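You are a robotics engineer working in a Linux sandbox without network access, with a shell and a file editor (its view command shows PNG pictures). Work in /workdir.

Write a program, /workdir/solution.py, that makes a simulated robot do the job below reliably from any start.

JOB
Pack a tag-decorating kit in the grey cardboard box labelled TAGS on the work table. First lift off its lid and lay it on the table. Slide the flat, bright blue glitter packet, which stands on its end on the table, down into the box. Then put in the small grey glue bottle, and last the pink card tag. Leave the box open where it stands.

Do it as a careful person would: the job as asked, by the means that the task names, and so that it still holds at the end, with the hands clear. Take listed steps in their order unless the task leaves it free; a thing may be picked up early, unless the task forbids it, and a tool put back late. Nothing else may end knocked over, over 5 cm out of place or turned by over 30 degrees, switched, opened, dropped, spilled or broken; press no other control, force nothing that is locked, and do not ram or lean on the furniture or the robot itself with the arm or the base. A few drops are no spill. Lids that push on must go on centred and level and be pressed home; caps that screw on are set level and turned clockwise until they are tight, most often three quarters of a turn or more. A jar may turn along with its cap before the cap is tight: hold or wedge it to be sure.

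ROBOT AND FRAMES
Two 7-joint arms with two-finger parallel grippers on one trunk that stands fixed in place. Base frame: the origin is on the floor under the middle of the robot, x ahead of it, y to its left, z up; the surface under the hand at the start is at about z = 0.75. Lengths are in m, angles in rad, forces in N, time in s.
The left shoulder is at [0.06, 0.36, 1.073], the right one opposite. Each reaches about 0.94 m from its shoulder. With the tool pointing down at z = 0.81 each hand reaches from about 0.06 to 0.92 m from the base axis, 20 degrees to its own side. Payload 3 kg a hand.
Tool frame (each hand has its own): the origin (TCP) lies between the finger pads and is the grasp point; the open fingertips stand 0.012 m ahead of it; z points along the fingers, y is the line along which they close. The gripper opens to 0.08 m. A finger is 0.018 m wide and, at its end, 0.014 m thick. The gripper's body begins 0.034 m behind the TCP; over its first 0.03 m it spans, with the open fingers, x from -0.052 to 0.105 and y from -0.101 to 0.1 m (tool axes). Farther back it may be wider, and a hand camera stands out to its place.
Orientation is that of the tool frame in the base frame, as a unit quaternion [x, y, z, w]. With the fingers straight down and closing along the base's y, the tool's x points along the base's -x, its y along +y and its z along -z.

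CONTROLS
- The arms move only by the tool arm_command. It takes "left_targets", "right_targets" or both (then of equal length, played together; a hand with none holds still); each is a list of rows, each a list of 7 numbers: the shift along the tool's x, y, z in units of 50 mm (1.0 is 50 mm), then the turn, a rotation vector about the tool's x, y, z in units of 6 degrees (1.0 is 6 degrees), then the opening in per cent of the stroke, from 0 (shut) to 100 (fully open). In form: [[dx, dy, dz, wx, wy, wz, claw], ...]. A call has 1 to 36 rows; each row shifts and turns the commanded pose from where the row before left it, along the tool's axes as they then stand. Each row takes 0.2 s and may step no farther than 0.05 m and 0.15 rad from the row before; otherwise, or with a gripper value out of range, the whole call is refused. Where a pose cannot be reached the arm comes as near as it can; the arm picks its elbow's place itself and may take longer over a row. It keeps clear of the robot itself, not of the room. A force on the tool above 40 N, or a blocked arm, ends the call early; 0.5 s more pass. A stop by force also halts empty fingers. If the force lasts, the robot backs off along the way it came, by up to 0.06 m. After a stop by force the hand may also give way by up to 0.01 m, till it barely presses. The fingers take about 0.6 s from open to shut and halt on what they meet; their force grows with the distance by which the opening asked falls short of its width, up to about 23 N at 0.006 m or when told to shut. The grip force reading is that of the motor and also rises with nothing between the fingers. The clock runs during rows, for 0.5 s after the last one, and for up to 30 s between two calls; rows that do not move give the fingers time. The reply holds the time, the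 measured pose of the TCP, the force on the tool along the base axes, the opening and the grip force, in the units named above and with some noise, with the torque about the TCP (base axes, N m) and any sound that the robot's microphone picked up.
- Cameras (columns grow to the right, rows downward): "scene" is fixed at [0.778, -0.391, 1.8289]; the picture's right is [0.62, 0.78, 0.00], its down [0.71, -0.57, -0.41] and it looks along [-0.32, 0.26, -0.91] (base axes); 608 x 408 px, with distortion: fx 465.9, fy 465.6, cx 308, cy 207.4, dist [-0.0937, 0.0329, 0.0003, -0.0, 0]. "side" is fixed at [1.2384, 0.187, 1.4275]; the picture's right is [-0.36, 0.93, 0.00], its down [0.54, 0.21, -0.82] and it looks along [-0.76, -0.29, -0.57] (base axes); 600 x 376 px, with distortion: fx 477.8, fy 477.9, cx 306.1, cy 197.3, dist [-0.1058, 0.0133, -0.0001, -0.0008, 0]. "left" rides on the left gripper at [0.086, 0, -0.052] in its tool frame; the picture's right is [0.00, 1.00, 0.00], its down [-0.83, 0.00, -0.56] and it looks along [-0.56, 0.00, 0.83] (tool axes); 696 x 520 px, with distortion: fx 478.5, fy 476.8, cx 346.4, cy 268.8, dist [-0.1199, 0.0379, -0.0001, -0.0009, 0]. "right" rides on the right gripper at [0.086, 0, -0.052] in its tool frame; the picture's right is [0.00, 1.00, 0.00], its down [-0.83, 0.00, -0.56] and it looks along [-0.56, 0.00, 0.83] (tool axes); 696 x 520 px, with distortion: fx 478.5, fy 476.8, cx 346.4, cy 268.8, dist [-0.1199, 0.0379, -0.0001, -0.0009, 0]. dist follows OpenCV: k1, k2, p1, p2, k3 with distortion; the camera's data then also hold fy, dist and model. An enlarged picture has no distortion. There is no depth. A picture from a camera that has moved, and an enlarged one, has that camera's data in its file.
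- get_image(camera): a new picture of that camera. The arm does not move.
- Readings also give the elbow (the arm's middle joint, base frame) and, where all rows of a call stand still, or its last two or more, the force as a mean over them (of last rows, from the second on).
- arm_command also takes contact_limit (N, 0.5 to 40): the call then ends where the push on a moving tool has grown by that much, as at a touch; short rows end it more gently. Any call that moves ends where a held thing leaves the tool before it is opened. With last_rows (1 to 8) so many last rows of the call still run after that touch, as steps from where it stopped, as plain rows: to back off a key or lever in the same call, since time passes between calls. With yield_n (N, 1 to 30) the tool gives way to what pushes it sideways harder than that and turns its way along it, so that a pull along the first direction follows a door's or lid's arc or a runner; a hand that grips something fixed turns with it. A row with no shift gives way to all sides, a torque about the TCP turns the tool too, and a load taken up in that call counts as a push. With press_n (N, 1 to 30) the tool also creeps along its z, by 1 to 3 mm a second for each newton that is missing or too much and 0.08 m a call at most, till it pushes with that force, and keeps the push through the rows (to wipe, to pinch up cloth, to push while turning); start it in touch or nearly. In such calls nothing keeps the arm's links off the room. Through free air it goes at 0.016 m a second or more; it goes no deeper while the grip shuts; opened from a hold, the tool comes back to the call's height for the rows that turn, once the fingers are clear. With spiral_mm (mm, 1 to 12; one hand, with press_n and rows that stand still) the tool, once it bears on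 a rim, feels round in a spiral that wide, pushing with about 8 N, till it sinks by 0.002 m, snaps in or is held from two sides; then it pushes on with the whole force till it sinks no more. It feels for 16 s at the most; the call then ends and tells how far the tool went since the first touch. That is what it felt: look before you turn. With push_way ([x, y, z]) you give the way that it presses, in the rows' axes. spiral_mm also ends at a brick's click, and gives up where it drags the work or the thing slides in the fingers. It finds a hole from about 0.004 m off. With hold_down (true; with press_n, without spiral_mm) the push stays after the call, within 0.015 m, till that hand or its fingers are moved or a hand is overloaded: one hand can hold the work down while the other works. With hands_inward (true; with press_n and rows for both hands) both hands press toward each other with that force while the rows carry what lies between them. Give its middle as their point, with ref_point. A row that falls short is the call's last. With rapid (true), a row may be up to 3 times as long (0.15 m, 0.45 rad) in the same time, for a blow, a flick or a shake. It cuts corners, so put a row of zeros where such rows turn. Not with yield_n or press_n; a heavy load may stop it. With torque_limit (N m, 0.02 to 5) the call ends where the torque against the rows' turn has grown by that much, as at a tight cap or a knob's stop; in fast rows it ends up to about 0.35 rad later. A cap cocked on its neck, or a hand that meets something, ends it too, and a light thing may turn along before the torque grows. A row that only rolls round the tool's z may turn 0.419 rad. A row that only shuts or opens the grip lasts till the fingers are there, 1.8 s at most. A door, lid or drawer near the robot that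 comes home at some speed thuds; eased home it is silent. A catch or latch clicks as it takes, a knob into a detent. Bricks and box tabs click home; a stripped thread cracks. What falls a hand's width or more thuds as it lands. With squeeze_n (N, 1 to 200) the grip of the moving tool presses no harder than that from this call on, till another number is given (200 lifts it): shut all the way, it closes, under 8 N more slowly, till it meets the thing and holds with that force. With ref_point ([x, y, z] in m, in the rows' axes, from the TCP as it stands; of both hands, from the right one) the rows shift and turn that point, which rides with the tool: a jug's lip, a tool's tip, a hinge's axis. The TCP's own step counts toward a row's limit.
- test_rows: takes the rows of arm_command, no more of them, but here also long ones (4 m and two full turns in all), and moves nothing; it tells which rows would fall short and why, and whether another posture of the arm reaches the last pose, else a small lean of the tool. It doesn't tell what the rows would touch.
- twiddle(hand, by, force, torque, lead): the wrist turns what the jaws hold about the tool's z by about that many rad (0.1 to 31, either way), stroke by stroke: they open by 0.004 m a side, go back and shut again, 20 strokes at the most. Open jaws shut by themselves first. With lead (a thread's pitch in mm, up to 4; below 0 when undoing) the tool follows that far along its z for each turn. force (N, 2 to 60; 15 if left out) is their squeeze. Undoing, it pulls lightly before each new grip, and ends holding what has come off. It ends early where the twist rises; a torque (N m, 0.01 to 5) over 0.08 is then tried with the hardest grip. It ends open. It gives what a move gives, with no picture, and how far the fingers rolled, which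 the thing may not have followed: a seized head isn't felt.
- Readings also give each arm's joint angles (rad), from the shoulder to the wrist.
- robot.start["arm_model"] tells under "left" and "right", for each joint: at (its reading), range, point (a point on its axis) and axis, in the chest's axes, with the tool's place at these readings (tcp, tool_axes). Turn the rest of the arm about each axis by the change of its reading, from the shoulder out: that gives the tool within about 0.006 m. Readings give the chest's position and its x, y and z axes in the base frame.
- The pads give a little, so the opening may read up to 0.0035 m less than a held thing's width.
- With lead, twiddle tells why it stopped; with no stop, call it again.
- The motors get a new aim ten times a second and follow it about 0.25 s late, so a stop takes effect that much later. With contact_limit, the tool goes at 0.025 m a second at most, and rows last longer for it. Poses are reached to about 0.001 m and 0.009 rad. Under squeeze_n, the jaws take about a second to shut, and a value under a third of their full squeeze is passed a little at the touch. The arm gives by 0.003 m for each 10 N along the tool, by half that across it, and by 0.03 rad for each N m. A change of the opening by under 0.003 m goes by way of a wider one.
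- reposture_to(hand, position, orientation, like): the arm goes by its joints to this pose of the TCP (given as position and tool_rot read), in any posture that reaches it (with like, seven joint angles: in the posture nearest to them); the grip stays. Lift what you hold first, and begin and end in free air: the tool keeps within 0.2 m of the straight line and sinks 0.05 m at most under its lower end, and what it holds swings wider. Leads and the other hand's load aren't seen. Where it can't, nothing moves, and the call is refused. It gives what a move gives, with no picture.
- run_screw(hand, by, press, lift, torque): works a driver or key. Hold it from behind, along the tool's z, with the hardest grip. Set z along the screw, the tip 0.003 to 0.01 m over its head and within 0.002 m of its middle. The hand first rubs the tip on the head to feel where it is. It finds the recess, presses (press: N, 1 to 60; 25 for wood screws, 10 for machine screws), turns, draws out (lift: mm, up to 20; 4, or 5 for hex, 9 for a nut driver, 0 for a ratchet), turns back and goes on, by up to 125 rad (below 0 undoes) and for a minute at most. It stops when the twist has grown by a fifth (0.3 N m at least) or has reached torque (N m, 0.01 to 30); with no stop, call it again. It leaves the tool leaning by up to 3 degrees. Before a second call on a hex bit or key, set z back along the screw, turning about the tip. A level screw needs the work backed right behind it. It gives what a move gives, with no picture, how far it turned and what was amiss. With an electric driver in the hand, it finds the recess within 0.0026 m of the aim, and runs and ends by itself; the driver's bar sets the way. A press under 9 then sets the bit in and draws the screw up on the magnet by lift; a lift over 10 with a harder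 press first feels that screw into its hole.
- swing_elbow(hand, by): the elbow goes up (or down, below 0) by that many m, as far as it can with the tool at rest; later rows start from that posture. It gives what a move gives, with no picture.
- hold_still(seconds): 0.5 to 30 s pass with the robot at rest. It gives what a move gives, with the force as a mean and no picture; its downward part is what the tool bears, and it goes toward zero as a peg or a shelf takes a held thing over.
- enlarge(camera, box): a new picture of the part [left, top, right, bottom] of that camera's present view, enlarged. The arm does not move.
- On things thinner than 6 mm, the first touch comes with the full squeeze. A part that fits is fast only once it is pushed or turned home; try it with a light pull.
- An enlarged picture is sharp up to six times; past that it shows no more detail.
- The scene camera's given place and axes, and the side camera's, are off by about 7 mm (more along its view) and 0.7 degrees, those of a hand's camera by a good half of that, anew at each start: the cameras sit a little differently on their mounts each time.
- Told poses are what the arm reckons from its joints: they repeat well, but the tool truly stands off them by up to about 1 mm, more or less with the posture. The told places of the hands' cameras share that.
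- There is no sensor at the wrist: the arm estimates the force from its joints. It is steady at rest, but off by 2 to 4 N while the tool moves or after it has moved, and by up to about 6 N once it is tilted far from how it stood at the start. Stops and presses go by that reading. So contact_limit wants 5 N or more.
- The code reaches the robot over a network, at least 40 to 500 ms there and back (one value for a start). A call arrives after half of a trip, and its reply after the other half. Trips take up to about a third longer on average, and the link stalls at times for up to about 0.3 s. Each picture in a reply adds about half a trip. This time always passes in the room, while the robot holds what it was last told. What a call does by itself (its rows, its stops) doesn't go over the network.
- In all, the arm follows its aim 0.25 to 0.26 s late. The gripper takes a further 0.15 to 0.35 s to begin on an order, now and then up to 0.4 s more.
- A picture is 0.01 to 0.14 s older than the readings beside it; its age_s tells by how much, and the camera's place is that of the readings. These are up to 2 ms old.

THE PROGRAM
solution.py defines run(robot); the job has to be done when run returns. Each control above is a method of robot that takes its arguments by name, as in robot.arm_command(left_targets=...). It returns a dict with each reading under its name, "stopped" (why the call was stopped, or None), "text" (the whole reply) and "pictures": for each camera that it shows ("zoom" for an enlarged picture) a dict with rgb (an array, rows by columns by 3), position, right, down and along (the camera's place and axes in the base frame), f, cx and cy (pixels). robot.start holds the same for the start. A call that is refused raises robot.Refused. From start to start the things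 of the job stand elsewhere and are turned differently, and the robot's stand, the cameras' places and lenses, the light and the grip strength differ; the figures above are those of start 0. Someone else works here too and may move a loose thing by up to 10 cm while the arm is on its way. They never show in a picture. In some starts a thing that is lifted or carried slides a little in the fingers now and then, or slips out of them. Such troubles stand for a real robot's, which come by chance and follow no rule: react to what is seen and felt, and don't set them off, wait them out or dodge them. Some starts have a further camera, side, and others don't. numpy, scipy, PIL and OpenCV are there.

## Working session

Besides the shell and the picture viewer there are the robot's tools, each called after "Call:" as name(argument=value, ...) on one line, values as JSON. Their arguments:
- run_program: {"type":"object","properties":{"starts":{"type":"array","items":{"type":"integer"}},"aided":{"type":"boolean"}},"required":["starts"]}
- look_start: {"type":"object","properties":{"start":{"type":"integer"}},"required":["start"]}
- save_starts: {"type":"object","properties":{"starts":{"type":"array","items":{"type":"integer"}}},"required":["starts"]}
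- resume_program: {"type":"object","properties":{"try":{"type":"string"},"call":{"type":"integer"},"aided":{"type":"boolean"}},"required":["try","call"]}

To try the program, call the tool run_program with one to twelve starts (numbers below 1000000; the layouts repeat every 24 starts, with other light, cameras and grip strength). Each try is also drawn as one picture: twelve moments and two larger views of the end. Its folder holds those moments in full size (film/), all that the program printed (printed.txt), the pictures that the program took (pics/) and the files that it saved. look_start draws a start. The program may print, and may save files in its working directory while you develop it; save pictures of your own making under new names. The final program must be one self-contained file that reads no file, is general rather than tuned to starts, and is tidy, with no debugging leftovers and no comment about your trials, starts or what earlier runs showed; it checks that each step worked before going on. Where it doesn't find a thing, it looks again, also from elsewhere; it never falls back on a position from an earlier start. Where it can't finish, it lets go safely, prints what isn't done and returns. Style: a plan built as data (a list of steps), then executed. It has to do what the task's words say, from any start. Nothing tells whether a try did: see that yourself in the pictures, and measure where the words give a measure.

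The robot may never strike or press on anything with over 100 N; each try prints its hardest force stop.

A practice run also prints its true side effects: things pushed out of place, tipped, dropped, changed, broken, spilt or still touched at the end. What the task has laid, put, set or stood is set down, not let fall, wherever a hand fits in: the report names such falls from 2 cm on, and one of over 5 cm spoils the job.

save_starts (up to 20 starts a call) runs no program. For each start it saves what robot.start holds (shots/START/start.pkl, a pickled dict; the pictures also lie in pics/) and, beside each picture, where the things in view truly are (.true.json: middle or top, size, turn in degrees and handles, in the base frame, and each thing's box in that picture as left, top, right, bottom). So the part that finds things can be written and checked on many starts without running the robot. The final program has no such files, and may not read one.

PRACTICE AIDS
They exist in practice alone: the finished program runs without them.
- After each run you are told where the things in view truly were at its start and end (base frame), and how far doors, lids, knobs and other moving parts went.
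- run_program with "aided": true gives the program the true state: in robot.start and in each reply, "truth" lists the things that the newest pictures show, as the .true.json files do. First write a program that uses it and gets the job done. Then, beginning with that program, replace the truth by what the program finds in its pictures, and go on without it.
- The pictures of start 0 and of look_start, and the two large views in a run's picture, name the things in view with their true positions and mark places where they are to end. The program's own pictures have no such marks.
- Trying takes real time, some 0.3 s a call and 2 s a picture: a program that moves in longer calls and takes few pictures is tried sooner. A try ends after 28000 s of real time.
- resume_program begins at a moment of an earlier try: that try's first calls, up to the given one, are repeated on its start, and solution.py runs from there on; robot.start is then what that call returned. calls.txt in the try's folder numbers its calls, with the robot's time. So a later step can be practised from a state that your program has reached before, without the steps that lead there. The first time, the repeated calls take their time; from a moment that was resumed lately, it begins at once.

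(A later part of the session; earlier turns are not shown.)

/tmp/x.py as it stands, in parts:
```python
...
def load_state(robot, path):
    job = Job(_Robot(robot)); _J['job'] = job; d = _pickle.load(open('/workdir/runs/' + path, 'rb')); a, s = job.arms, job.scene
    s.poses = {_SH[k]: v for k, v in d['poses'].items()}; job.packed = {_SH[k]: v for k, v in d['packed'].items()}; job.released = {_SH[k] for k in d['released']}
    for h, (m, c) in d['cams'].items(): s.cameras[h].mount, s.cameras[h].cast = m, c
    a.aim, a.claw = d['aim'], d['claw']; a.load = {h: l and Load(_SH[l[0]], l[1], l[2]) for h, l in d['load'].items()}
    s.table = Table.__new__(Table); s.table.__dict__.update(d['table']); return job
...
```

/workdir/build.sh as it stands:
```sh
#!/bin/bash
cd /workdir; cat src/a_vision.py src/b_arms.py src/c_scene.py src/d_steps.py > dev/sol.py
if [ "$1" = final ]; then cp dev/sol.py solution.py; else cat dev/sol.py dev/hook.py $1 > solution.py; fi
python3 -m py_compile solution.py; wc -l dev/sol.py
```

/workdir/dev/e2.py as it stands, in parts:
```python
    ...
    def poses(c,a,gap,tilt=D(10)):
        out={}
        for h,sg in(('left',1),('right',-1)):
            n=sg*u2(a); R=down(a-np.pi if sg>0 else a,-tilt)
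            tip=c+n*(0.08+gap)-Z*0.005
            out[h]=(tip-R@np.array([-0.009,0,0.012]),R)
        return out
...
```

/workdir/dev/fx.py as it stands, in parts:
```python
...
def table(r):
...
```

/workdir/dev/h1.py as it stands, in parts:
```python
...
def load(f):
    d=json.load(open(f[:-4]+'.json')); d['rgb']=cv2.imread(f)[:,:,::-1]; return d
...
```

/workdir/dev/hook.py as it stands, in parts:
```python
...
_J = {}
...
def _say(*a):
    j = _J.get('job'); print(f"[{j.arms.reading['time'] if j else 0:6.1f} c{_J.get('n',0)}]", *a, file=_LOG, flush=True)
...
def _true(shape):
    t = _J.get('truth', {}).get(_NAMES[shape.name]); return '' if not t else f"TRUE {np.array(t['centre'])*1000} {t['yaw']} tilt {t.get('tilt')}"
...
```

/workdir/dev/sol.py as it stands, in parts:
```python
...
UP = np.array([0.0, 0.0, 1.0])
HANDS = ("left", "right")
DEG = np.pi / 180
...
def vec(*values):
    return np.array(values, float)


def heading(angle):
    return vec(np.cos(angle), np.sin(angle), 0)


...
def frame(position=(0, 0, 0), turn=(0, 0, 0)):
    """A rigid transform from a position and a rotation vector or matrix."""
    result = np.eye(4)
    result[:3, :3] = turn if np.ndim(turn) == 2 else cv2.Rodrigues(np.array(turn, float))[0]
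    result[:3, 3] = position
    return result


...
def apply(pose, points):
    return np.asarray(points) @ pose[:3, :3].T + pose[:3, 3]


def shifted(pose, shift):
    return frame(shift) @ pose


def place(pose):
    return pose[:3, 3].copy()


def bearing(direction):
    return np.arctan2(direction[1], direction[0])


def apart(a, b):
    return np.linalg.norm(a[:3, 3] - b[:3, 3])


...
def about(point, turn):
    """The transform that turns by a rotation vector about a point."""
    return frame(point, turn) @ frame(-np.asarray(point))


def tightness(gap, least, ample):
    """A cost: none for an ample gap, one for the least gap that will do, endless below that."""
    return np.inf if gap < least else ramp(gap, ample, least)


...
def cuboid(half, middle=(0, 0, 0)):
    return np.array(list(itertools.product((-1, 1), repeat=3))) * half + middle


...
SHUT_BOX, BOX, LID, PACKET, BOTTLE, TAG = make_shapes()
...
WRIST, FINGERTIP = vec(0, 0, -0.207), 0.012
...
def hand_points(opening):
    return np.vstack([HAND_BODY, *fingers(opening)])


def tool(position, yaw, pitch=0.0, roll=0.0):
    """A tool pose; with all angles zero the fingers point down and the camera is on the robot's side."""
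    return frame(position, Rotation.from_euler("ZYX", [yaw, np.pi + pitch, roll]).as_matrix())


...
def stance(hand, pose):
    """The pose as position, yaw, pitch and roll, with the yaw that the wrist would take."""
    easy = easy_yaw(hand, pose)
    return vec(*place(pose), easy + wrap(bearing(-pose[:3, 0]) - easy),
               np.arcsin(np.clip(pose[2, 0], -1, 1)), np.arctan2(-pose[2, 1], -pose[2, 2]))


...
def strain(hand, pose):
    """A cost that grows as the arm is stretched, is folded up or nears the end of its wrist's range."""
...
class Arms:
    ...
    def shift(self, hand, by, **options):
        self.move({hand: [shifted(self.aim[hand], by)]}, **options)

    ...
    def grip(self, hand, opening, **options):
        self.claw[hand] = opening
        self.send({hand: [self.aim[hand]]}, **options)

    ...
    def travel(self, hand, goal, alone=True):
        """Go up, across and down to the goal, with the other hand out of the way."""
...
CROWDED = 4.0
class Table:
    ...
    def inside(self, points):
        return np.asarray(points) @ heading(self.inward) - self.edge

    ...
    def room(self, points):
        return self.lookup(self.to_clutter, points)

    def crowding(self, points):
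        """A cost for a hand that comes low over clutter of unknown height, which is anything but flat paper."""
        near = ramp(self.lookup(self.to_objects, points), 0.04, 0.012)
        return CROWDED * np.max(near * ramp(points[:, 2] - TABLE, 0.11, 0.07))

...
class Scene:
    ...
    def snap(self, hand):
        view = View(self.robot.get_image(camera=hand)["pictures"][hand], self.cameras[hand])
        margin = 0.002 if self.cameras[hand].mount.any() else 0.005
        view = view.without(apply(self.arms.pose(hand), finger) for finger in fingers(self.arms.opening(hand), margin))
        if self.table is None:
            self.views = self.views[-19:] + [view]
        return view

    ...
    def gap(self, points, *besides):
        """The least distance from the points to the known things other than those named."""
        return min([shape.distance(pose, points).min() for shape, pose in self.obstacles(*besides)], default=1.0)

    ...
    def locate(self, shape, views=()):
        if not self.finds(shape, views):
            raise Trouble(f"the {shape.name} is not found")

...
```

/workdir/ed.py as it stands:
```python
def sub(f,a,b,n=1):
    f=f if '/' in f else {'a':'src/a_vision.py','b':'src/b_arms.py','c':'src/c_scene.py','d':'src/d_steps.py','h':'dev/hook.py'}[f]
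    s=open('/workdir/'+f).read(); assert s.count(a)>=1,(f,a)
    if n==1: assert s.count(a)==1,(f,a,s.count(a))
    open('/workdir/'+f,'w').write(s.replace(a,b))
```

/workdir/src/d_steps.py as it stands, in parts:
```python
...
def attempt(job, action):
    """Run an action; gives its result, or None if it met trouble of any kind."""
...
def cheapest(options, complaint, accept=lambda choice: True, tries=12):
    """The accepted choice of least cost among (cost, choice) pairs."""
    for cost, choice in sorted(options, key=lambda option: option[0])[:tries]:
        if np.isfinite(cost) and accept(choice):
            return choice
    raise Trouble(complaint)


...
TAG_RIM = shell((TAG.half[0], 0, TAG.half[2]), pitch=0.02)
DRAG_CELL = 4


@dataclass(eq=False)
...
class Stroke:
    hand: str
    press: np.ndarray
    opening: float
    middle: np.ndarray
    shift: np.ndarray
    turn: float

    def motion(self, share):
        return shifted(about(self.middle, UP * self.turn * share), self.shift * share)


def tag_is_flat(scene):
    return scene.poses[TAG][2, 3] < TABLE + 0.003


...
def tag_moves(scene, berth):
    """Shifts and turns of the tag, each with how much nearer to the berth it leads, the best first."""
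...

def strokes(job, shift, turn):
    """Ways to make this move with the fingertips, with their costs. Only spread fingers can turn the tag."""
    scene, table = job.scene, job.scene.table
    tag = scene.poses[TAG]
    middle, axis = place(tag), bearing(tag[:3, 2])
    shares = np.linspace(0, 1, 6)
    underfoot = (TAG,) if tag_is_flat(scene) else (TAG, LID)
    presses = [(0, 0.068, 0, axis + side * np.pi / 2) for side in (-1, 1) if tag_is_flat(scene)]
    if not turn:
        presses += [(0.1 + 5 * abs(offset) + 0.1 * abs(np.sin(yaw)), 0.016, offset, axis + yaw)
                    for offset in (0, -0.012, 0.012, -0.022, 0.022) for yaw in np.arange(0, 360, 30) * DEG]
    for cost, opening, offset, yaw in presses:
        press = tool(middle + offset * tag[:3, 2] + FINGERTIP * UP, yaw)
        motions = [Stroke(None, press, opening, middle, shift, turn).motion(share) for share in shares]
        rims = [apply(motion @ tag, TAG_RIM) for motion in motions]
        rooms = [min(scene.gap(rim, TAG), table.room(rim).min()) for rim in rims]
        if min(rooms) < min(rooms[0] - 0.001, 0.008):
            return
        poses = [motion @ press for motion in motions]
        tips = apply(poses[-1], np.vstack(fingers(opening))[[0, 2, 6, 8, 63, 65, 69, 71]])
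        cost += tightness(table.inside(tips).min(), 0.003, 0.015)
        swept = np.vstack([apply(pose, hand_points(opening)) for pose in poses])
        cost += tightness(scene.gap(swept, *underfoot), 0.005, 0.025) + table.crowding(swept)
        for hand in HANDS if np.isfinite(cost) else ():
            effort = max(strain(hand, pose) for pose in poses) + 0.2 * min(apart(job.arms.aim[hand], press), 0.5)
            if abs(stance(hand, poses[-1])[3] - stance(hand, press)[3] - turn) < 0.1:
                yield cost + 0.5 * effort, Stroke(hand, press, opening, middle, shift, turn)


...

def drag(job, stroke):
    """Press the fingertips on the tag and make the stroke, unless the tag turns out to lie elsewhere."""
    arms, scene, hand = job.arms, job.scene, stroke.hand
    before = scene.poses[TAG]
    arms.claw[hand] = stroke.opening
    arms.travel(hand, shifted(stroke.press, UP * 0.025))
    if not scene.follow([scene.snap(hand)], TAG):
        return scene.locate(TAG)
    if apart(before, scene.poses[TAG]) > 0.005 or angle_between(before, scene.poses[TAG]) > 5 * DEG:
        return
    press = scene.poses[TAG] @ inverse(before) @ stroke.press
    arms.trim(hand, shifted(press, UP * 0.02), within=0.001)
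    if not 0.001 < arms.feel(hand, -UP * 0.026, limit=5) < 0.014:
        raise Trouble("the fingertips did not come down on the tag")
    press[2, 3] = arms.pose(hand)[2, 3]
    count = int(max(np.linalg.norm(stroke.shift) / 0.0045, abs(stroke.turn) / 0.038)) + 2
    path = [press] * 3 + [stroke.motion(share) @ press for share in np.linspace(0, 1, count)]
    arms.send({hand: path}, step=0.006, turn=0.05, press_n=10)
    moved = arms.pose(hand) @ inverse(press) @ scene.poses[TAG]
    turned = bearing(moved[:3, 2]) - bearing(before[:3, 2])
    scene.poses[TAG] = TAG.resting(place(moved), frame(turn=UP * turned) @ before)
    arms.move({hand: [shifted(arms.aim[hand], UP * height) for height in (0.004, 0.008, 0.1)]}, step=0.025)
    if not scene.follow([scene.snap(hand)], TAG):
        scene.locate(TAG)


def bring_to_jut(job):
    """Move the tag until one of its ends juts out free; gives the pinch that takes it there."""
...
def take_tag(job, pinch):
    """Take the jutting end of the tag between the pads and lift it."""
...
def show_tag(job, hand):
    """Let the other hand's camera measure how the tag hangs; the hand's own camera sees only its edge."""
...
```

```bash
cd /workdir; sed -n '/> bring_to_jut/,$p' runs/036_start160/log.txt | head -32 | cut -c1-200; grep -n "follow card" runs/036_start160/log.txt | head -3 | cut -c1-200
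```

```text
[ 448.8 c34] > bring_to_jut
[ 448.8 c34] > choose_berth
[ 453.2 c35]   l [ 501.1  600.2 1170.2] [ 0.   0.2 -0.1] err [1.1 0.2 0.2] 0.3 F [-0.1  0.8 -0.4] op 0.0801 q[-0.1 -0.4 -0.1]   
[ 453.2 c36] < choose_berth Berth(hand='right', across=np.float64(0.1), skew=np.float64(0.0)) cpu 0.0
[ 453.2 c36] > next_stroke
[ 453.2 c36] < next_stroke left op 0.016 shift [-39.  -7.   0.] turn 0 cpu 0.2
[ 458.3 c37]   l [479.3 107.5 919.3] [-0.1  0.2 -0.2] err [-0.5  0.5 -0.7] 0.3 F [-0.3  1.   2. ] op 0.016 q[ 0.3  0.2 -0. ]   
[ 464.4 c38]   l [479.2 107.2 786.9] [-0.1  0.2 -0.2] err [-0.6  0.2 -0.5] 0.3 F [0.2 1.5 0.6] op 0.016 q[ 0.4  0.2 -0.2] {'contact_limit': 12}  
[ 464.4 c39] follow card tag True m1.00 s0.79 [468.6 106.3 750.4] x90.0 up-0.0 moved 1.1 TRUE [469. 108. 750.] -90.0 tilt 0
[ 465.6 c40]   l [481.5 106.6 782.7] [-0.1 -0.3 -0. ] err [ 0.4  0.4 -0.1] 0.3 F [-0.7  1.2  1. ] op 0.016 q[ 0.4  0.1 -0.2]   
[ 467.6 c41]   l [480.8 106.  763. ] [-0.1 -0.3 -0. ] err [-0.4 -0.3  6.2] 0.2 F [-1.6  1.5  1.4] op 0.016 q[ 0.4  0.1 -0.2] {'contact_limit': 5} stopped in row 4 (left hand): touch [-0.15, 0.0, -0.03
[ 471.0 c42]   l [444.5  99.6 762.8] [ 0.3 -0.2  0.2] err [ 2.7  0.3 -0.2] 0.4 F [ 2.4  3.1 11.4] op 0.0162 q[ 0.4  0.1 -0.2] {'press_n': 10}  
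[ 473.0 c43]   l [441.8  99.2 858.7] [0.3 0.1 0.2] err [-2.7 -0.4 -4.1] 0.3 F [0.1 2.5 1.4] op 0.016 q[ 0.4  0.2 -0.1]   
[ 473.0 c44] follow card tag True m1.00 s1.00 [433.9 100.8 750.4] x90.0 up-0.0 moved 1.9 TRUE [435. 101. 750.] -90.0 tilt 0
[ 478.0 c45]   l [ 500.4  601.3 1169.1] [0.2 0.1 0.2] err [ 0.4  1.3 -0.9] 0.3 F [-0.9  1.   0.6] op 0.016 q[-0.  -0.4 -0.1]   
[ 478.0 c46] < bring_to_jut ('right', array([1., 0., 0.])) cpu 0.4
[ 478.0 c46] > take_tag
[ 482.9 c47]   r [ 481.1  101.  1028.4] [90.2  0.1 -0.1] err [-2.8  0.2 -1.6] 0.2 F [ 0.8 -1.4  1.4] op 0.0795 q[ 1.  -0.2  0.1]   
[ 485.9 c48]   r [390.5  99.  813.5] [90.   0.  55.8] err [ 0.5 -1.8 -0.2] 0.2 F [-0.2 -1.5 -0.4] op 0.0795 q[ 1.4 -0.3 -1.6]   
[ 485.9 c49] follow card tag True m1.00 s0.88 [434.6 100.4 750.4] x90.7 up-0.0 moved 0.8 TRUE [435. 101. 750.] -90.0 tilt 0
[ 489.4 c50]   r [390.1  99.8 753.8] [90.   0.  55.8] err [ 0.1 -1.   0.1] 0.2 F [-1.4 -1.9  0.5] op 0.0795 q[ 1.4 -0.3 -1.7] {'contact_limit': 12}  
[ 490.8 c51]   r [390.1  99.8 753.8] [90.   0.  55.8] err [ 0.1 -0.7  0.1] 0.1 F [-1.5 -2.   0. ] op 0.0325 q[ 1.4 -0.3 -1.7]   
[ 494.1 c52]   r [390.1  99.8 754.1] [90.  -0.1 56.1] err [ 0.  -0.5  0.3] 0.2 F [-0.8 -1.7  0.8] op 0.0101 q[ 1.4 -0.3 -1.7] {'squeeze_n': 4}  
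[ 495.6 c53]   r [390.2 100.2 764.7] [90.   0.  56.5] err [-0.3 -0.6  1. ] 0.5 F [-1.6 -1.9  2. ] op 0.0067 q[ 1.4 -0.3 -1.7]  stopped in row 3 (right hand): the held thing left the tool [0.3, -0.47, 
[ 497.8 c54]   r [391.8 101.  779.9] [89.9 -0.1 56.7] err [0.5 0.2 1.2] 0.7 F [-0.3 -3.5  9.1] op 0.0034 q[ 1.4 -0.3 -1.6]   
[ 500.1 c55]   r [393.  100.7 803.4] [90.3 -0.  55.8] err [ 0.5 -0.1 -0.3] 0.3 F [ 0.1 -1.6  2.5] op 0.0 q[ 1.4 -0.3 -1.6]   
[ 502.8 c56]   r [394.5 100.8 842.1] [89.8  0.1 55.4] err [-0.   0.  -1.6] 0.6 F [-1.  -1.8  1.2] op 0.0 q[ 1.4 -0.3 -1.6]   
[ 503.8 c57]   r [394.5 100.8 842. ] [90.   0.1 55.4] err [-0.   0.  -1.3] 0.5 F [-0.9 -2.   1.1] op 0.0 q[ 1.4 -0.3 -1.6] {'squeeze_n': 200}  
[ 506.2 c58]   r [477.  100.9 950.9] [90.1  0.1 34.6] err [ -6.9   0.1 -79.1] 34.6 F [-1.7 -1.   0.9] op 0.0 q[ 1.1 -0.2 -0.9]  stopped in row 10 (right hand): the held thing left the tool [0.14, -0.0
[ 506.2 c58] ! Trouble in take_tag stopped in row 10 (right hand): the held thing left the tool; the commanded pose is now the measured one
[ 506.2 c58] TROUBLE stopped in row 10 (right hand): the held thing left the tool; the commanded pose is now the measured one
[ 511.2 c59]   l [ 471.9  100.9 1220.9] [ 0.3 12.2  0.2] err [1.9 0.9 0.9] 0.4 F [-0.6  1.5 -0.1] op 0.0801 q[0.3 0.2 0.1]   
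28:[ 448.8 c34] follow card tag True m1.00 s1.00 [467.8 107.  750.4] x90.0 up-0.0 moved 1.9 TRUE [469. 108. 750.] -90.0 tilt 0
37:[ 464.4 c39] follow card tag True m1.00 s0.79 [468.6 106.3 750.4] x90.0 up-0.0 moved 1.1 TRUE [469. 108. 750.] -90.0 tilt 0
42:[ 473.0 c44] follow card tag True m1.00 s1.00 [433.9 100.8 750.4] x90.0 up-0.0 moved 1.9 TRUE [435. 101. 750.] -90.0 tilt 0
```

```bash
cd /workdir; awk '$2>380 && $2<400' runs/033_start160/calls.txt; awk '{print $4}' runs/033_start160/calls.txt | sort | uniq -c; grep -n "TROUBLE" runs/033_start163/log.txt | cut -c1-80| head -4; awk '$2>215 && $2<230' runs/033_start164/calls.txt | head -5;  grep -n "inside glue" runs/033_start164/log.txt | cut -c1-60; awk '$2>690 && $2<700' runs/033_start164/calls.txt
```

```text
174 380.9 s arm_command
175 381.9 s arm_command
176 385.5 s arm_command
177 389.7 s arm_command
178 393.9 s arm_command
179 394.0 s get_image
180 394.1 s get_image
181 397.1 s arm_command
182 397.2 s get_image
183 397.4 s get_image
    135 arm_command
     59 get_image
      7 test_rows
109:[ 194.9 c91] TROUBLE stopped in row 2 (right hand): the held thing left the 
135:[ 249.2 c115] TROUBLE stopped in row 24 (right hand): the held thing left th
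157:[ 297.4 c136] TROUBLE stopped in row 10 (left hand): the held thing left the
196:[ 376.7 c179] TROUBLE the glue bottle keeps moving
88 217.0 s arm_command
89 219.0 s arm_command
90 225.5 s arm_command
91 225.9 s get_image
92 226.4 s get_image
260:[ 695.7 c271] inside glue bottle True 1557 TRUE [ 452. -
269 692.2 s arm_command
270 695.7 s arm_command
271 696.1 s get_image
```

```bash
cd /workdir; cat > dev/tagdrop.py <<'E'

def drop_tag(job, hand, kind, rng):
    arms, scene = job.arms, job.scene; box, lid = scene.poses[BOX], scene.poses[LID]
    for _ in range(200):
        if kind == 'rim':
            s = rng.choice([-1, 1]); way = bearing(s * box[:3, 1]) + rng.uniform(-.5, .5)
            foot = apply(box, (job.packed[PACKET][0, 3], -s * rng.uniform(0.0, 0.025), 0)); foot[2] = 0.872; lean = 32
        elif kind == 'wall':
            k = rng.integers(4); n = box[:3, :3] @ heading(k * np.pi / 2); t = np.cross(UP, n)
            foot = place(box) + n * (BOX.half[k % 2] + rng.uniform(.025, .085)) + t * rng.uniform(-1, 1) * BOX.half[1 - k % 2] * .7; foot[2] = 0.80
            way = bearing(-n) + rng.uniform(-.4, .4); lean = 12
        elif kind == 'lid':
            way = rng.uniform(0, 7); foot = place(lid) - 0.05 * heading(way) + rng.uniform(-.02, .02, 3); foot[2] = 0.79; lean = 25
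        elif kind == 'lidedge':
            k = rng.integers(4); n = lid[:3, :3] @ heading(k * np.pi / 2)
            foot = place(lid) + n * (LID.half[k % 2] + rng.uniform(.03, .08)); foot[2] = 0.77; way = bearing(-n) + rng.uniform(-.4, .4); lean = 20
        elif kind == 'near':
            k = rng.integers(4); n = box[:3, :3] @ heading(k * np.pi / 2); t = np.cross(UP, n) * rng.choice([-1, 1])
            foot = place(box) + n * (BOX.half[k % 2] + rng.uniform(.031, .045)) - t * rng.uniform(0.02, .08); foot[2] = 0.82; way = bearing(t); lean = 15
        opts = []
        for s in (-1, 1):
            p = tool((0, 0, 0), way + s * np.pi / 2, 0, 0)
            p = frame(turn=np.cross(UP, heading(way)) * lean * DEG) @ p
            p = shifted(p, foot - apply(p, (0, 0, 0.1))); opts.append((strain(hand, p), p))
        c, p = min(opts, key=lambda o: o[0])
        if c < 1.8 and scene.table.inside(foot) > .03 and scene.table.room(foot[None])[0] > .03: break
    else:
        _say('NO DROP', kind); return False
    arms.travel(hand, p); arms.load[hand] = None; arms.grip(hand, 0.03); arms.shift(hand, 0.1 * UP, step=0.02)
    scene.snap(hand); _say('FORCED DROP', kind, _true(TAG)); print('drop', kind, _true(TAG)); return True
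def drop_loop(job, hand, kinds, seed):
    rng = np.random.default_rng(seed)
    def again(job):
        job.scene.locate(TAG); p = bring_to_jut(job); take_tag(job, p); show_tag(job, p.hand); return p.hand
    for kind in kinds:
        if not drop_tag(job, hand, kind, rng): continue
        for n in range(3):
            hand = attempt(job, again)
            if hand: break
            attempt(job, free_hands)
        print('  recovered' if hand else '  LOST', n, _J['n'], _true(TAG), 'lid', _true(LID))
        if not hand: return
    return hand
E
cat > dev/t_x.py <<'E'

def run(robot):
    job = load_state(robot, '035_start160/state_074.pkl')
    drop_loop(job, 'right', ['rim', 'wall', 'rim', 'wall'], 1)
E
cat dev/state.py dev/tagdrop.py dev/t_x.py > /tmp/x.py; ./build.sh /tmp/x.py
```

```text
1856 dev/sol.py
```

Call:
resume_program(try="035_start160", call=199, aided=true)

```text
start 160: the program ran to its end; ended at 610 s after 82 calls; force stops 0; side effects: none; picture: runs/037_start160/film.png
truly, at the start (base frame, m): grey tag box lid middle [0.533, -0.196, 0.882], turned 47.0 degrees; work table top [0.83, 0.0, 0.75], turned -90.0 degrees; blue glitter pack middle [0.476, -0.373, 0.806], turned 90.0 degrees; small glue bottle middle [0.652, 0.157, 0.792], turned 147.0 degrees; pink card tag middle [0.659, 0.347, 0.75], turned -17.0 degrees; grey tag box middle [0.533, -0.196, 0.82], turned 47.0 degrees; wooden paste brush middle [0.75, 0.21, 0.758], turned -88.0 degrees
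truly, at the end (base frame, m): grey tag box lid middle [0.507, 0.362, 0.761], turned 60.0 degrees; work table top [0.83, 0.0, 0.75], turned -90.0 degrees; blue glitter pack middle [0.547, -0.18, 0.81], turned 137.0 degrees; small glue bottle middle [0.497, -0.209, 0.796], turned 128.0 degrees; pink card tag middle [0.433, -0.188, 0.75], turned 161.0 degrees; grey tag box middle [0.532, -0.197, 0.82], turned 48.0 degrees; blue glued book block middle [0.553, 0.66, 0.786], turned 3.0 degrees; rust glued book block middle [0.55, 0.66, 0.762], turned 0.0 degrees; red flat brush middle [0.764, -0.01, 0.758], turned -86.0 degrees; rubber stamp middle [0.705, 0.595, 0.789], turned -90.0 degrees
truly, parts that move: punch lever turns from 0 (shut) to 13 (open) degrees: -0 at the start, -0 to -0 on the way, -0 at the end
drop rim TRUE [ 576. -188.  886.] -110.0 tilt 157
Trouble: the tag is not in the fingers
  recovered 1 60 TRUE [ 531. -197.  985.] 180.0 tilt 90 lid TRUE [507. 362. 761.] 60.0 tilt 0
drop wall TRUE [ 433. -188.  750.] 161.0 tilt 180
Trouble: the tag cannot be slid from where it is
Trouble: the tag cannot be slid from where it is
Trouble: the tag cannot be slid from where it is
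  LOST 2 82 TRUE [ 433. -188.  750.] 161.0 tilt 180 lid TRUE [507. 362. 761.] 60.0 tilt 0
```

```bash
cd /workdir; sed -n '/FORCED DROP/,$p' runs/037_start160/log.txt | head -64 | cut -c1-185
```

```text
[ 428.7 c4] FORCED DROP rim TRUE [ 576. -188.  886.] -110.0 tilt 157
[ 433.1 c5]   l [ 471.2  100.9 1220. ] [ 0.2 11.7  0.1] err [1.2 0.9 0. ] 0.4 F [-1.4  1.5  1.2] op 0.0157 q[0.3 0.2 0.1]   
[ 433.1 c5]   r [ 470.9 -520.  1219.5] [ 0.1 12.2 -0. ] err [ 0.9  0.  -0.5] 0.2 F [-0.3  1.9  0.1] op 0.03 q[ 0.2 -0.5 -0.2]   
[ 436.3 c8]   l [ 470.6  420.2 1219.9] [-0.  12.1  0.2] err [ 0.6  0.2 -0.1] 0.2 F [-0.5  1.7 -0.2] op 0.0157 q[ 0.1 -0.2 -0.1]   
[ 436.3 c8]   r [ 470.5 -199.5 1220.2] [ 0.1 12.2  0.1] err [0.5 0.5 0.2] 0.2 F [-0.9  1.5  0.8] op 0.03 q[ 0.4 -0.1  0.1]   
[ 446.7 c11]   l [ 500.4  600.4 1169.7] [-0.1  0.1 -0.1] err [ 0.4  0.4 -0.3] 0.2 F [-1.5  0.8  1.4] op 0.0157 q[ 0.  -0.5 -0.1]   
[ 448.9 c12]   r [ 568.4 -187.6 1079. ] [18.7 19.9 -0.1] err [ 0.4  0.6 -0.7] 0.1 F [-0.9  0.8 -2. ] op 0.03 q[ 0.4 -0.1  0. ]   
[ 448.9 c13] follow card tag True m0.84 s1.00 [ 574.5 -188.8  886.5] x-109.5 up-0.4 ASKEW 23 moved 2.9 TRUE [ 576. -188.  886.] -110.0 tilt 157
[ 455.0 c14]   r [ 573.7 -191.  1079.6] [98.5 20.2 -0. ] err [ 0.4  0.4 -0.1] 0.3 F [-2.9 -0.9 -0.7] op 0.03 q[ 0.4  0.  -0.4]   
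[ 455.0 c15] follow card tag True m0.82 s1.00 [ 574.9 -188.8  885.4] x-109.1 up-0.4 ASKEW 22 moved 1.2 TRUE [ 576. -188.  886.] -110.0 tilt 157
[ 455.0 c15] > bring_to_jut
[ 455.0 c16] < bring_to_jut ('right', array([-0.9 ,  0.26, -0.35])) cpu 0.0
[ 455.0 c16] > take_tag
[ 464.0 c17]   r [ 524.  -174.  1029.4] [73.9  0.  -0.2] err [ 0.2  0.1 -0.6] 0.2 F [-0.6  0.2 -1.2] op 0.0798 q[ 0.4 -0.   0. ]   
[ 466.6 c18]   r [ 613.3 -199.6  963.4] [ 74.3  -0.3 -35.3] err [ 0.2  0.1 -0.9] 0.4 F [-2.2  3.2  0.7] op 0.0798 q[ 0.3 -0.1  0.3]   
[ 466.6 c19] follow card tag True m0.81 s1.00 [ 574.7 -188.3  885.1] x-109.7 up-0.4 ASKEW 23 moved 0.6 TRUE [ 576. -188.  886.] -110.0 tilt 157
[ 472.8 c20]   r [ 613.3 -199.2  904.1] [ 74.2  -0.4 -35.2] err [ 0.2  0.5 -0.2] 0.5 F [-2.   1.9 -0.4] op 0.0798 q[ 0.3 -0.1  0.3] {'contact_limit': 12}  
[ 474.6 c21]   r [ 613.3 -199.5  904.3] [ 74.2  -0.  -35.2] err [0.1 0.1 0. ] 0.2 F [-1.7  2.7 -0.9] op 0.0325 q[ 0.3 -0.1  0.3]   
[ 477.2 c22]   r [ 613.3 -199.1  905.4] [ 74.1   0.  -35.5] err [0.1 0.5 1.1] 0.2 F [-2.   3.1  2.4] op 0.0118 q[ 0.3 -0.1  0.3] {'squeeze_n': 4}  
[ 478.5 c23]   r [ 612.9 -198.9  914.2] [ 73.6   0.2 -35.6] err [ 0.2  0.7 -0.1] 0.5 F [-1.8  2.9  1. ] op 0.0067 q[ 0.3 -0.1  0.3]  stopped in row 3 (right hand): the held thing left t
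[ 481.4 c24]   r [ 611.9 -199.4  929.5] [ 74.3  -0.1 -35.4] err [-0.  -0.   0.2] 0.3 F [1.1 0.8 0.4] op 0.0034 q[ 0.3 -0.1  0.3]   
[ 483.6 c25]   r [ 611.2 -199.2  953.9] [ 74.2  -0.1 -35.3] err [ 0.5 -0.2 -0.4] 0.3 F [-0.1  0.4  1.2] op 0.0003 q[ 0.3 -0.1  0.3]  stopped in row 6 (right hand): the held thing left t
[ 486.2 c26]   r [ 608.9 -198.7  994. ] [ 74.2  -0.1 -35.3] err [ 0.1 -0.2 -0.3] 0.3 F [-2.5  2.4 -2.2] op 0.0006 q[ 0.3 -0.1  0.3]   
[ 487.2 c27]   r [ 608.9 -198.6  993.8] [ 74.2  -0.1 -35.3] err [ 0.1 -0.1 -0.4] 0.2 F [-2.7  2.4 -2.2] op 0.0006 q[ 0.3 -0.1  0.3] {'squeeze_n': 200}  
[ 490.2 c28]   r [ 523.7 -174.  1030.4] [73.9 -0.1 -0.2] err [-0.1  0.1  0.4] 0.2 F [-1.3  0.2 -2. ] op 0.0 q[ 0.4 -0.   0. ]   
[ 490.2 c28] < take_tag  cpu 2.9
[ 490.2 c28] > show_tag
[ 494.0 c29]   r [ 530.6 -197.3 1040.2] [ 0.1  0.1 -0.1] err [ 0.3 -0.1  0.2] 0.2 F [-0.7  2.4 -1.6] op 0.0 q[0.3 0.  0. ]   
[ 498.4 c30]   l [ 530.2   22.8 1113.9] [-89.9 -35.9   0. ] err [-0.1  0.2 -1. ] 0.1 F [0.1 0.5 2.5] op 0.0157 q[ 0.8 -0.3  0.7]   
[ 498.4 c31] load card tag False m0.00 s0.89 in hand [ 0.  0. 50.] lean [0. 0.] world [ 530.4 -197.1  990.3] TRUE [ 567. -187.  884.] -110.0 tilt 160
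[ 500.8 c32]   l [ 437.5    2.6 1113.9] [-65.3 -36.    0.1] err [ 0.1  0.6 -1. ] 0.3 F [0.5 1.7 1.7] op 0.0157 q[ 0.8 -0.1  0.5]   
[ 500.8 c33] load card tag False m0.02 s0.77 in hand [ 0.  0. 50.] lean [0. 0.] world [ 530.2 -196.9  990.3] TRUE [ 567. -187.  884.] -110.0 tilt 160
[ 500.8 c33] ! Trouble in show_tag the tag is not in the fingers
[ 500.8 c33] TROUBLE the tag is not in the fingers
[ 506.3 c34]   l [ 469.8   99.9 1219.9] [ 0.  12.3 -0.2] err [-0.2 -0.1 -0.1] 0.4 F [-0.4  1.9 -0.2] op 0.0792 q[0.3 0.2 0.1]   
[ 506.3 c34]   r [ 470.1 -519.6 1221. ] [-0.1 11.9  0. ] err [0.1 0.4 1. ] 0.1 F [-1.4 -0.3 -1.1] op 0.0801 q[ 0.1 -0.4 -0.1]   
[ 509.5 c37]   l [ 469.5  420.8 1220.1] [ 0.  12.3 -0.2] err [-0.5  0.8  0.1] 0.4 F [-0.5  0.9 -0.9] op 0.0792 q[ 0.1 -0.2 -0.1]   
[ 509.5 c37]   r [ 470.2 -199.5 1220.1] [-0.1 11.9  0. ] err [0.2 0.5 0.1] 0.1 F [-1.2 -0.9 -1.2] op 0.0801 q[0.3 0.  0.1]   
[ 519.7 c40]   l [ 499.7  600.3 1169.5] [-0.  -0.   0.1] err [-0.3  0.3 -0.5] 0.1 F [0.8 0.8 1.1] op 0.0792 q[-0.  -0.4 -0.1]   
[ 521.9 c41]   r [ 555.7 -182.3 1081.7] [19.6 20.2  0.1] err [-0.6  0.   0.7] 0.3 F [-0.5  0.9 -2.5] op 0.0801 q[ 0.3  0.  -0. ]   
[ 521.9 c42] follow card tag True m0.85 s1.00 [ 565.6 -186.8  884.6] x-109.1 up-0.3 ASKEW 21 moved 8.1 TRUE [ 567. -187.  884.] -110.0 tilt 160
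[ 528.0 c43]   r [ 561.3 -185.2 1081.2] [99.8 20.2  0.2] err [-0.3  0.3  0.2] 0.3 F [-1.1 -0.5 -2.3] op 0.0801 q[ 0.3  0.1 -0.4]   
[ 528.0 c44] follow card tag True m0.82 s1.00 [ 566.2 -186.7  883.4] x-108.6 up-0.3 ASKEW 20 moved 1.4 TRUE [ 567. -187.  884.] -110.0 tilt 160
[ 528.0 c44] > bring_to_jut
[ 528.0 c45] < bring_to_jut ('right', array([-0.91,  0.27, -0.31])) cpu 0.0
[ 528.0 c45] > take_tag
[ 536.3 c46]   r [ 515.6 -172.7 1030.4] [73.7  0.  -0.2] err [-0.2 -0.6  0.4] 0.2 F [-0.4  1.3  0.6] op 0.0801 q[0.3 0.1 0. ]   
[ 538.9 c47]   r [ 605.4 -198.6  960.8] [ 73.8   0.3 -38. ] err [ 0.3 -0.5  0.2] 0.3 F [ 1.   2.8 -1.2] op 0.0801 q[ 0.2 -0.   0.3]   
[ 538.9 c48] follow card tag True m0.81 s1.00 [ 565.6 -186.6  883.1] x-109.2 up-0.3 ASKEW 20 moved 0.7 TRUE [ 567. -187.  884.] -110.0 tilt 160
[ 545.0 c49]   r [ 604.8 -198.2  900.3] [ 73.7   0.2 -37.9] err [-0.3 -0.1 -0.3] 0.2 F [-1.3  1.7 -1.1] op 0.0801 q[ 0.2 -0.   0.3] {'contact_limit': 12}  
[ 546.6 c50]   r [ 604.9 -198.2  900.6] [ 73.8  -0.2 -38. ] err [-0.2 -0.1  0.1] 0.2 F [-1.2  1.6 -1.1] op 0.0319 q[ 0.2 -0.   0.3]   
[ 549.8 c51]   r [ 605.1 -197.8  901.5] [ 73.7  -0.1 -38.1] err [0.1 0.3 1. ] 0.3 F [-0.8  1.9  1.7] op 0.0118 q[ 0.2 -0.   0.3] {'squeeze_n': 4}  
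[ 551.0 c52]   r [ 604.7 -198.3  909.7] [ 73.7  -0.1 -38.1] err [ 0.  -0.3 -0.9] 0.3 F [-0.1  1.1 -0.3] op 0.007 q[ 0.2 -0.   0.3]  stopped in row 3 (right hand): the held thing left th
[ 552.3 c53]   r [ 605.1 -198.2  920.2] [ 73.7  -0.2 -38.4] err [ 1.2 -0.5 -5.4] 0.5 F [1.6 0.5 1.8] op 0.0031 q[ 0.2 -0.   0.3]  stopped in row 4 (right hand): the held thing left the 
[ 554.5 c54]   r [ 601.9 -197.8  948.4] [ 73.7  -0.2 -37.6] err [-0.8 -0.4 -2.2] 0.3 F [-2.3  0.3  0.8] op 0.0 q[ 0.2 -0.   0.3]   
[ 557.1 c55]   r [ 600.3 -196.1  990.5] [ 73.7  -0.1 -37.5] err [-0.5  0.7 -0.1] 0.4 F [-0.4  0.3 -1. ] op 0.0 q[ 0.2 -0.   0.3]   
[ 558.1 c56]   r [ 600.4 -196.1  990.4] [ 73.7  -0.1 -37.5] err [-0.3  0.5 -0.1] 0.3 F [-0.2  0.2 -0.8] op 0.0 q[ 0.2 -0.   0.3] {'squeeze_n': 200}  
[ 561.1 c57]   r [ 515.  -171.4 1030. ] [73.6 -0.1 -0.3] err [-0.8  0.7  0. ] 0.4 F [-1.2 -0.8  0.9] op 0.0 q[0.3 0.1 0. ]   
[ 561.1 c57] < take_tag  cpu 2.8
[ 561.1 c57] > show_tag
[ 564.9 c58]   r [ 529.9 -196.6 1040.5] [0.3 0.  0.1] err [-0.4  0.6  0.5] 0.4 F [-0.1 -2.3 -1.2] op 0.0 q[0.2 0.1 0. ]   
[ 569.4 c59]   l [ 529.3   22.7 1115.8] [-90.1 -35.9  -0. ] err [-1.   0.1  0.9] 0.1 F [-0.3  1.8  3. ] op 0.0792 q[ 0.7 -0.2  0.7]   
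[ 569.4 c60] load card tag True m1.00 s0.89 in hand [-0.1  0.  55.5] lean [ 0. -0.] world [ 530.  -196.6  984.8] TRUE [ 531. -197.  985.] 180.0 tilt 90
[ 569.4 c60] < show_tag  cpu 0.1
```

View /workdir/runs/037_start160/film.png

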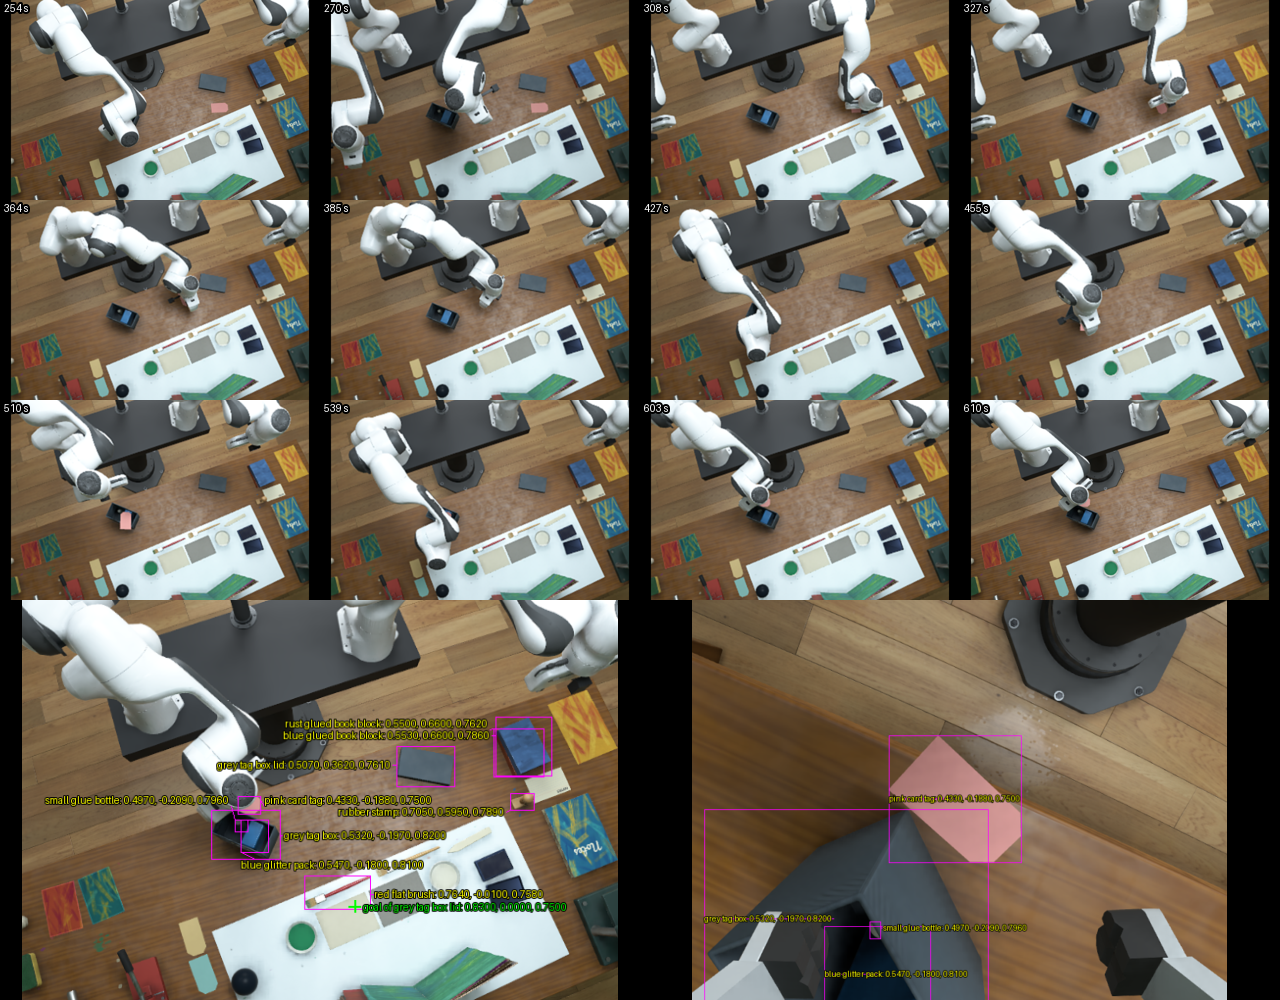

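```bash
cd /workdir; grep -h "load card tag True" runs/03[2-6]*/log.txt | sed 's/.*in hand \[//; s/\].*//' | awk '{printf "%s ", $3}'; echo; cat > /tmp/e.py <<'E'
from ed import sub
import re
s=open('/workdir/src/d_steps.py').read()
a=s.index('def strokes(job, shift, turn):'); b=s.index('def drag(job, stroke):')
s=s[:a]+'''def press_cost(scene, opening, poses):
    """How tight it is for a hand whose fingertips are on the tag in these poses."""
    underfoot = (TAG,) if tag_is_flat(scene) else (TAG, LID)
    swept = np.vstack([apply(pose, hand_points(opening)) for pose in poses])
    return tightness(scene.gap(swept, *underfoot), 0.004, 0.025) + scene.table.crowding(swept)


def tag_presses(scene):
    """The best ways for the fingertips to come down on the tag, as (cost, opening, tool pose)."""
    tag, axis = scene.poses[TAG], bearing(scene.poses[TAG][:3, 2])
    yaws = np.append(axis + np.arange(0, 360, 30) * DEG, bearing(scene.poses[BOX][:3, 0]) + np.arange(4) * np.pi / 2)
    presses = [(0, SPREAD, tool(place(tag) + FINGERTIP * UP, yaw)) for yaw in yaws[[3, 9]] if tag_is_flat(scene)]
    for across, along, yaw in itertools.product((0, -0.018, 0.018), vec(0, -12, 12, -22, 22, -36, 36) / 1000, yaws):
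        spot, outlying = apply(tag, (across, 0, along)), across or abs(along) > 0.03
        if scene.table.inside(spot) > 0.008:
            presses.append((0.1 + 5 * abs(along) + 20 * abs(across) + 0.1 * abs(np.sin(yaw - axis)),
                            0.0 if outlying else 0.016, tool(spot + FINGERTIP * UP, yaw)))
    costs = np.array([cost + press_cost(scene, opening, [pose]) for cost, opening, pose in presses])
    return [presses[index] for index in np.argsort(costs)[:80] if np.isfinite(costs[index])]


def strokes(job, presses, shift, turn):
    """Ways to make this move with the fingertips, with their costs. Only spread fingers can turn the tag."""
    scene, table, tag = job.scene, job.scene.table, job.scene.poses[TAG]
    motions = [stroke_motion(place(tag), shift, turn, share) for share in np.linspace(0, 1, 6)]
    rooms = [min(scene.gap(rim, TAG), table.room(rim).min()) for rim in (apply(m @ tag, TAG_RIM) for m in motions)]
    for cost, opening, press in presses if min(rooms) >= min(rooms[0] - 0.001, 0.008) else ():
        if turn and opening < SPREAD:
            continue
        poses = [motion @ press for motion in motions]
        tips = apply(poses[-1], cuboid(vec(0.0105, opening / 2 + 0.015, 0)))
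        cost += tightness(table.inside(tips).min(), 0.003, 0.015) + press_cost(scene, opening, poses)
        for hand in HANDS if np.isfinite(cost) else ():
            effort = max(strain(hand, pose) for pose in poses) + 0.2 * min(apart(job.arms.aim[hand], press), 0.5)
            if abs(stance(hand, poses[-1])[3] - stance(hand, press)[3] - turn) < 0.1:
                yield cost + 0.5 * effort, Stroke(hand, press, opening, shift, turn)


def next_stroke(job, berth):
    """The stroke that gains most; the hand goes over clutter only if nothing else gains at all."""
    crowded, presses = [], tag_presses(job.scene)
    for gain, shift, turn in tag_moves(job.scene, berth):
        if crowded and gain < 0.01:
            break
        cost, stroke = min(strokes(job, presses, shift, turn), key=lambda option: option[0], default=(np.inf, None))
        if cost < CROWDED:
            return stroke
        if np.isfinite(cost):
            crowded.append((-gain, stroke))
    return cheapest(crowded, "the tag cannot be slid from where it is")


'''+s[b:]
open('/workdir/src/d_steps.py','w').write(s)
sub('d','''    middle: np.ndarray
    shift: np.ndarray
    turn: float

    def motion(self, share):
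        return shifted(about(self.middle, UP * self.turn * share), self.shift * share)
''','''    shift: np.ndarray
    turn: float


def stroke_motion(middle, shift, turn, share):
    return shifted(about(middle, UP * turn * share), shift * share)
''')
sub('d','''    path = [press] * 3 + [stroke.motion(share) @ press for share in np.linspace(0, 1, count)]
''','''    path = [stroke_motion(place(press), stroke.shift, stroke.turn, share) @ press
            for share in (0, 0, 0, *np.linspace(0, 1, count))]
''')
sub('d','''DRAG_CELL = 4
''','''DRAG_CELL = 4
SPREAD = 0.068
''')
E
python3 /tmp/e.py; ./build.sh; cat dev/all24.py | head -30; cat dev/mc.py | sed -n 1,40p
```

```text
46.6 49.8 50. 50.2 51.7 51. 52.8 51.5 55.3 51.4 50.9 51. 51.2 51.3 51. 49.9 49.7 50. 49.9 50. 51. 51.1 50.6 51. 51. 51.2 51.1 51.5 51.1 51.2 50.6 50.6 50.4 50.8 
1867 dev/sol.py
import sys; sys.path.insert(0,'/workdir/dev')
from mc import *
T=pickle.load(open('/workdir/dev/tables.pkl','rb'))
def real(i,shapes):
    job=layout(i,shapes); job.scene.table=T[i]; return job,0
if __name__=='__main__':
  for i in range(24):
    job,top=real(i,(BOX,PACKET,BOTTLE,TAG)); sc=job.scene; sc.poses[SHUT_BOX]=sc.poses.pop(BOX)
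    c,pick=min(lid_pickups(sc),key=lambda o:o[0]); goal=lid_place(job,pick,[])
    cr=[sc.table.crowding(apply(holding(changed(goal,.012),h),LID_HAND)) for h in HANDS]
    s=f"{i:2d} pick {c:.1f} goal {(goal[:2]*1000).round()} {np.degrees(goal[3]):.0f} cost {lid_place_cost(sc,goal,pick):.1f} crowd {np.round(cr,1)}"
    sc.poses={BOX:sc.poses[SHUT_BOX],TAG:sc.poses[TAG],LID:lid_pose(goal)}
    b=choose_berth(job); t=time.process_time(); s+=f" berth {b.hand[0]} {b.across:.2f}:"
    for k in range(12):
        if sc.table.inside(place(sc.poses[TAG]))<BRINK+.005 and abs(tag_axis(sc)-b.skew)<10*DEG: break
        try: st=next_stroke(job,b)
        except Trouble as e: s+=str(e); break
        s+=f" {st.hand[0]}{'T' if st.turn else 's'}{'!' if sc.table.crowding(apply(st.press,hand_points(st.opening)))>1 else ''}"
        sc.poses[TAG]=st.motion(1)@sc.poses[TAG]; job.arms.aim[st.hand]=st.press
    print(s,f'cpu {time.process_time()-t:.1f}',flush=True)
import sys; sys.path.insert(0,'/workdir/dev')
from mock import *
L=pickle.load(open('/workdir/dev/layouts.pkl','rb'))
N={BOX:'grey tag box lid',PACKET:'blue glitter pack',BOTTLE:'small glue bottle',TAG:'pink card tag'}
def layout(i, shapes):
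    d=L[i]; top=d['work table']['top']; job=mock(top[0]-0.42)
    for s in shapes:
        t=d[N[s]]; put(job,s,*t['centre'][:2],t['yaw'],SIDE_ if s is TAG else (0,0,0))
    return job
def plan(job,shape):
    for cost,g in sorted(grasps(job,shape),key=lambda o:o[0])[:24]:
        if np.isfinite(cost) and (np.isfinite(stowing_cost(job,g.hand,g.load)) or any(np.isfinite(c) for c,_ in rests(job,g.hand,g.load))): return cost,g
if __name__=='__main__':
    rng=np.random.default_rng(int(sys.argv[1])); res={}
    for k in range(int(sys.argv[2])):
        i=k%24
        for shape,tip,name in ((PACKET,SIDE_,'flat'),(PACKET,EDGE_,'edge'),(BOTTLE,SIDE_,'bottle')):
            job=layout(i,(BOX,PACKET,BOTTLE,TAG) if shape is PACKET else (BOX,BOTTLE,TAG)); p0=place(job.scene.poses[shape])
            while True:
                p=p0+rng.uniform(.03,.13)*heading(rng.uniform(0,7)); put(job,shape,p[0],p[1],rng.uniform(0,360),tip)
                if job.scene.gap(apply(job.scene.poses[shape],shell(shape.half)),shape,TAG)>0.001: break
            if job.scene.table.inside(p)<0.005: r='floor'
            else:
                r='ok' if plan(job,shape) else 'no'
                if r=='no':
                    g=job.scene.gap(apply(job.scene.poses[shape],shell(shape.half)),shape,TAG); keep=job.scene.poses; job.scene.poses={shape:keep[shape],BOX:shifted(keep[BOX],UP*0)}
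                    job.scene.gap=lambda *a:1.0
                    r='near' if plan(job,shape) else 'reach'; print(i,name,r,p[:2].round(3),round(g,3),flush=True)
            res.setdefault(name,[]).append(r)
    for n,r in res.items(): print(n,{k:r.count(k) for k in set(r)})
```

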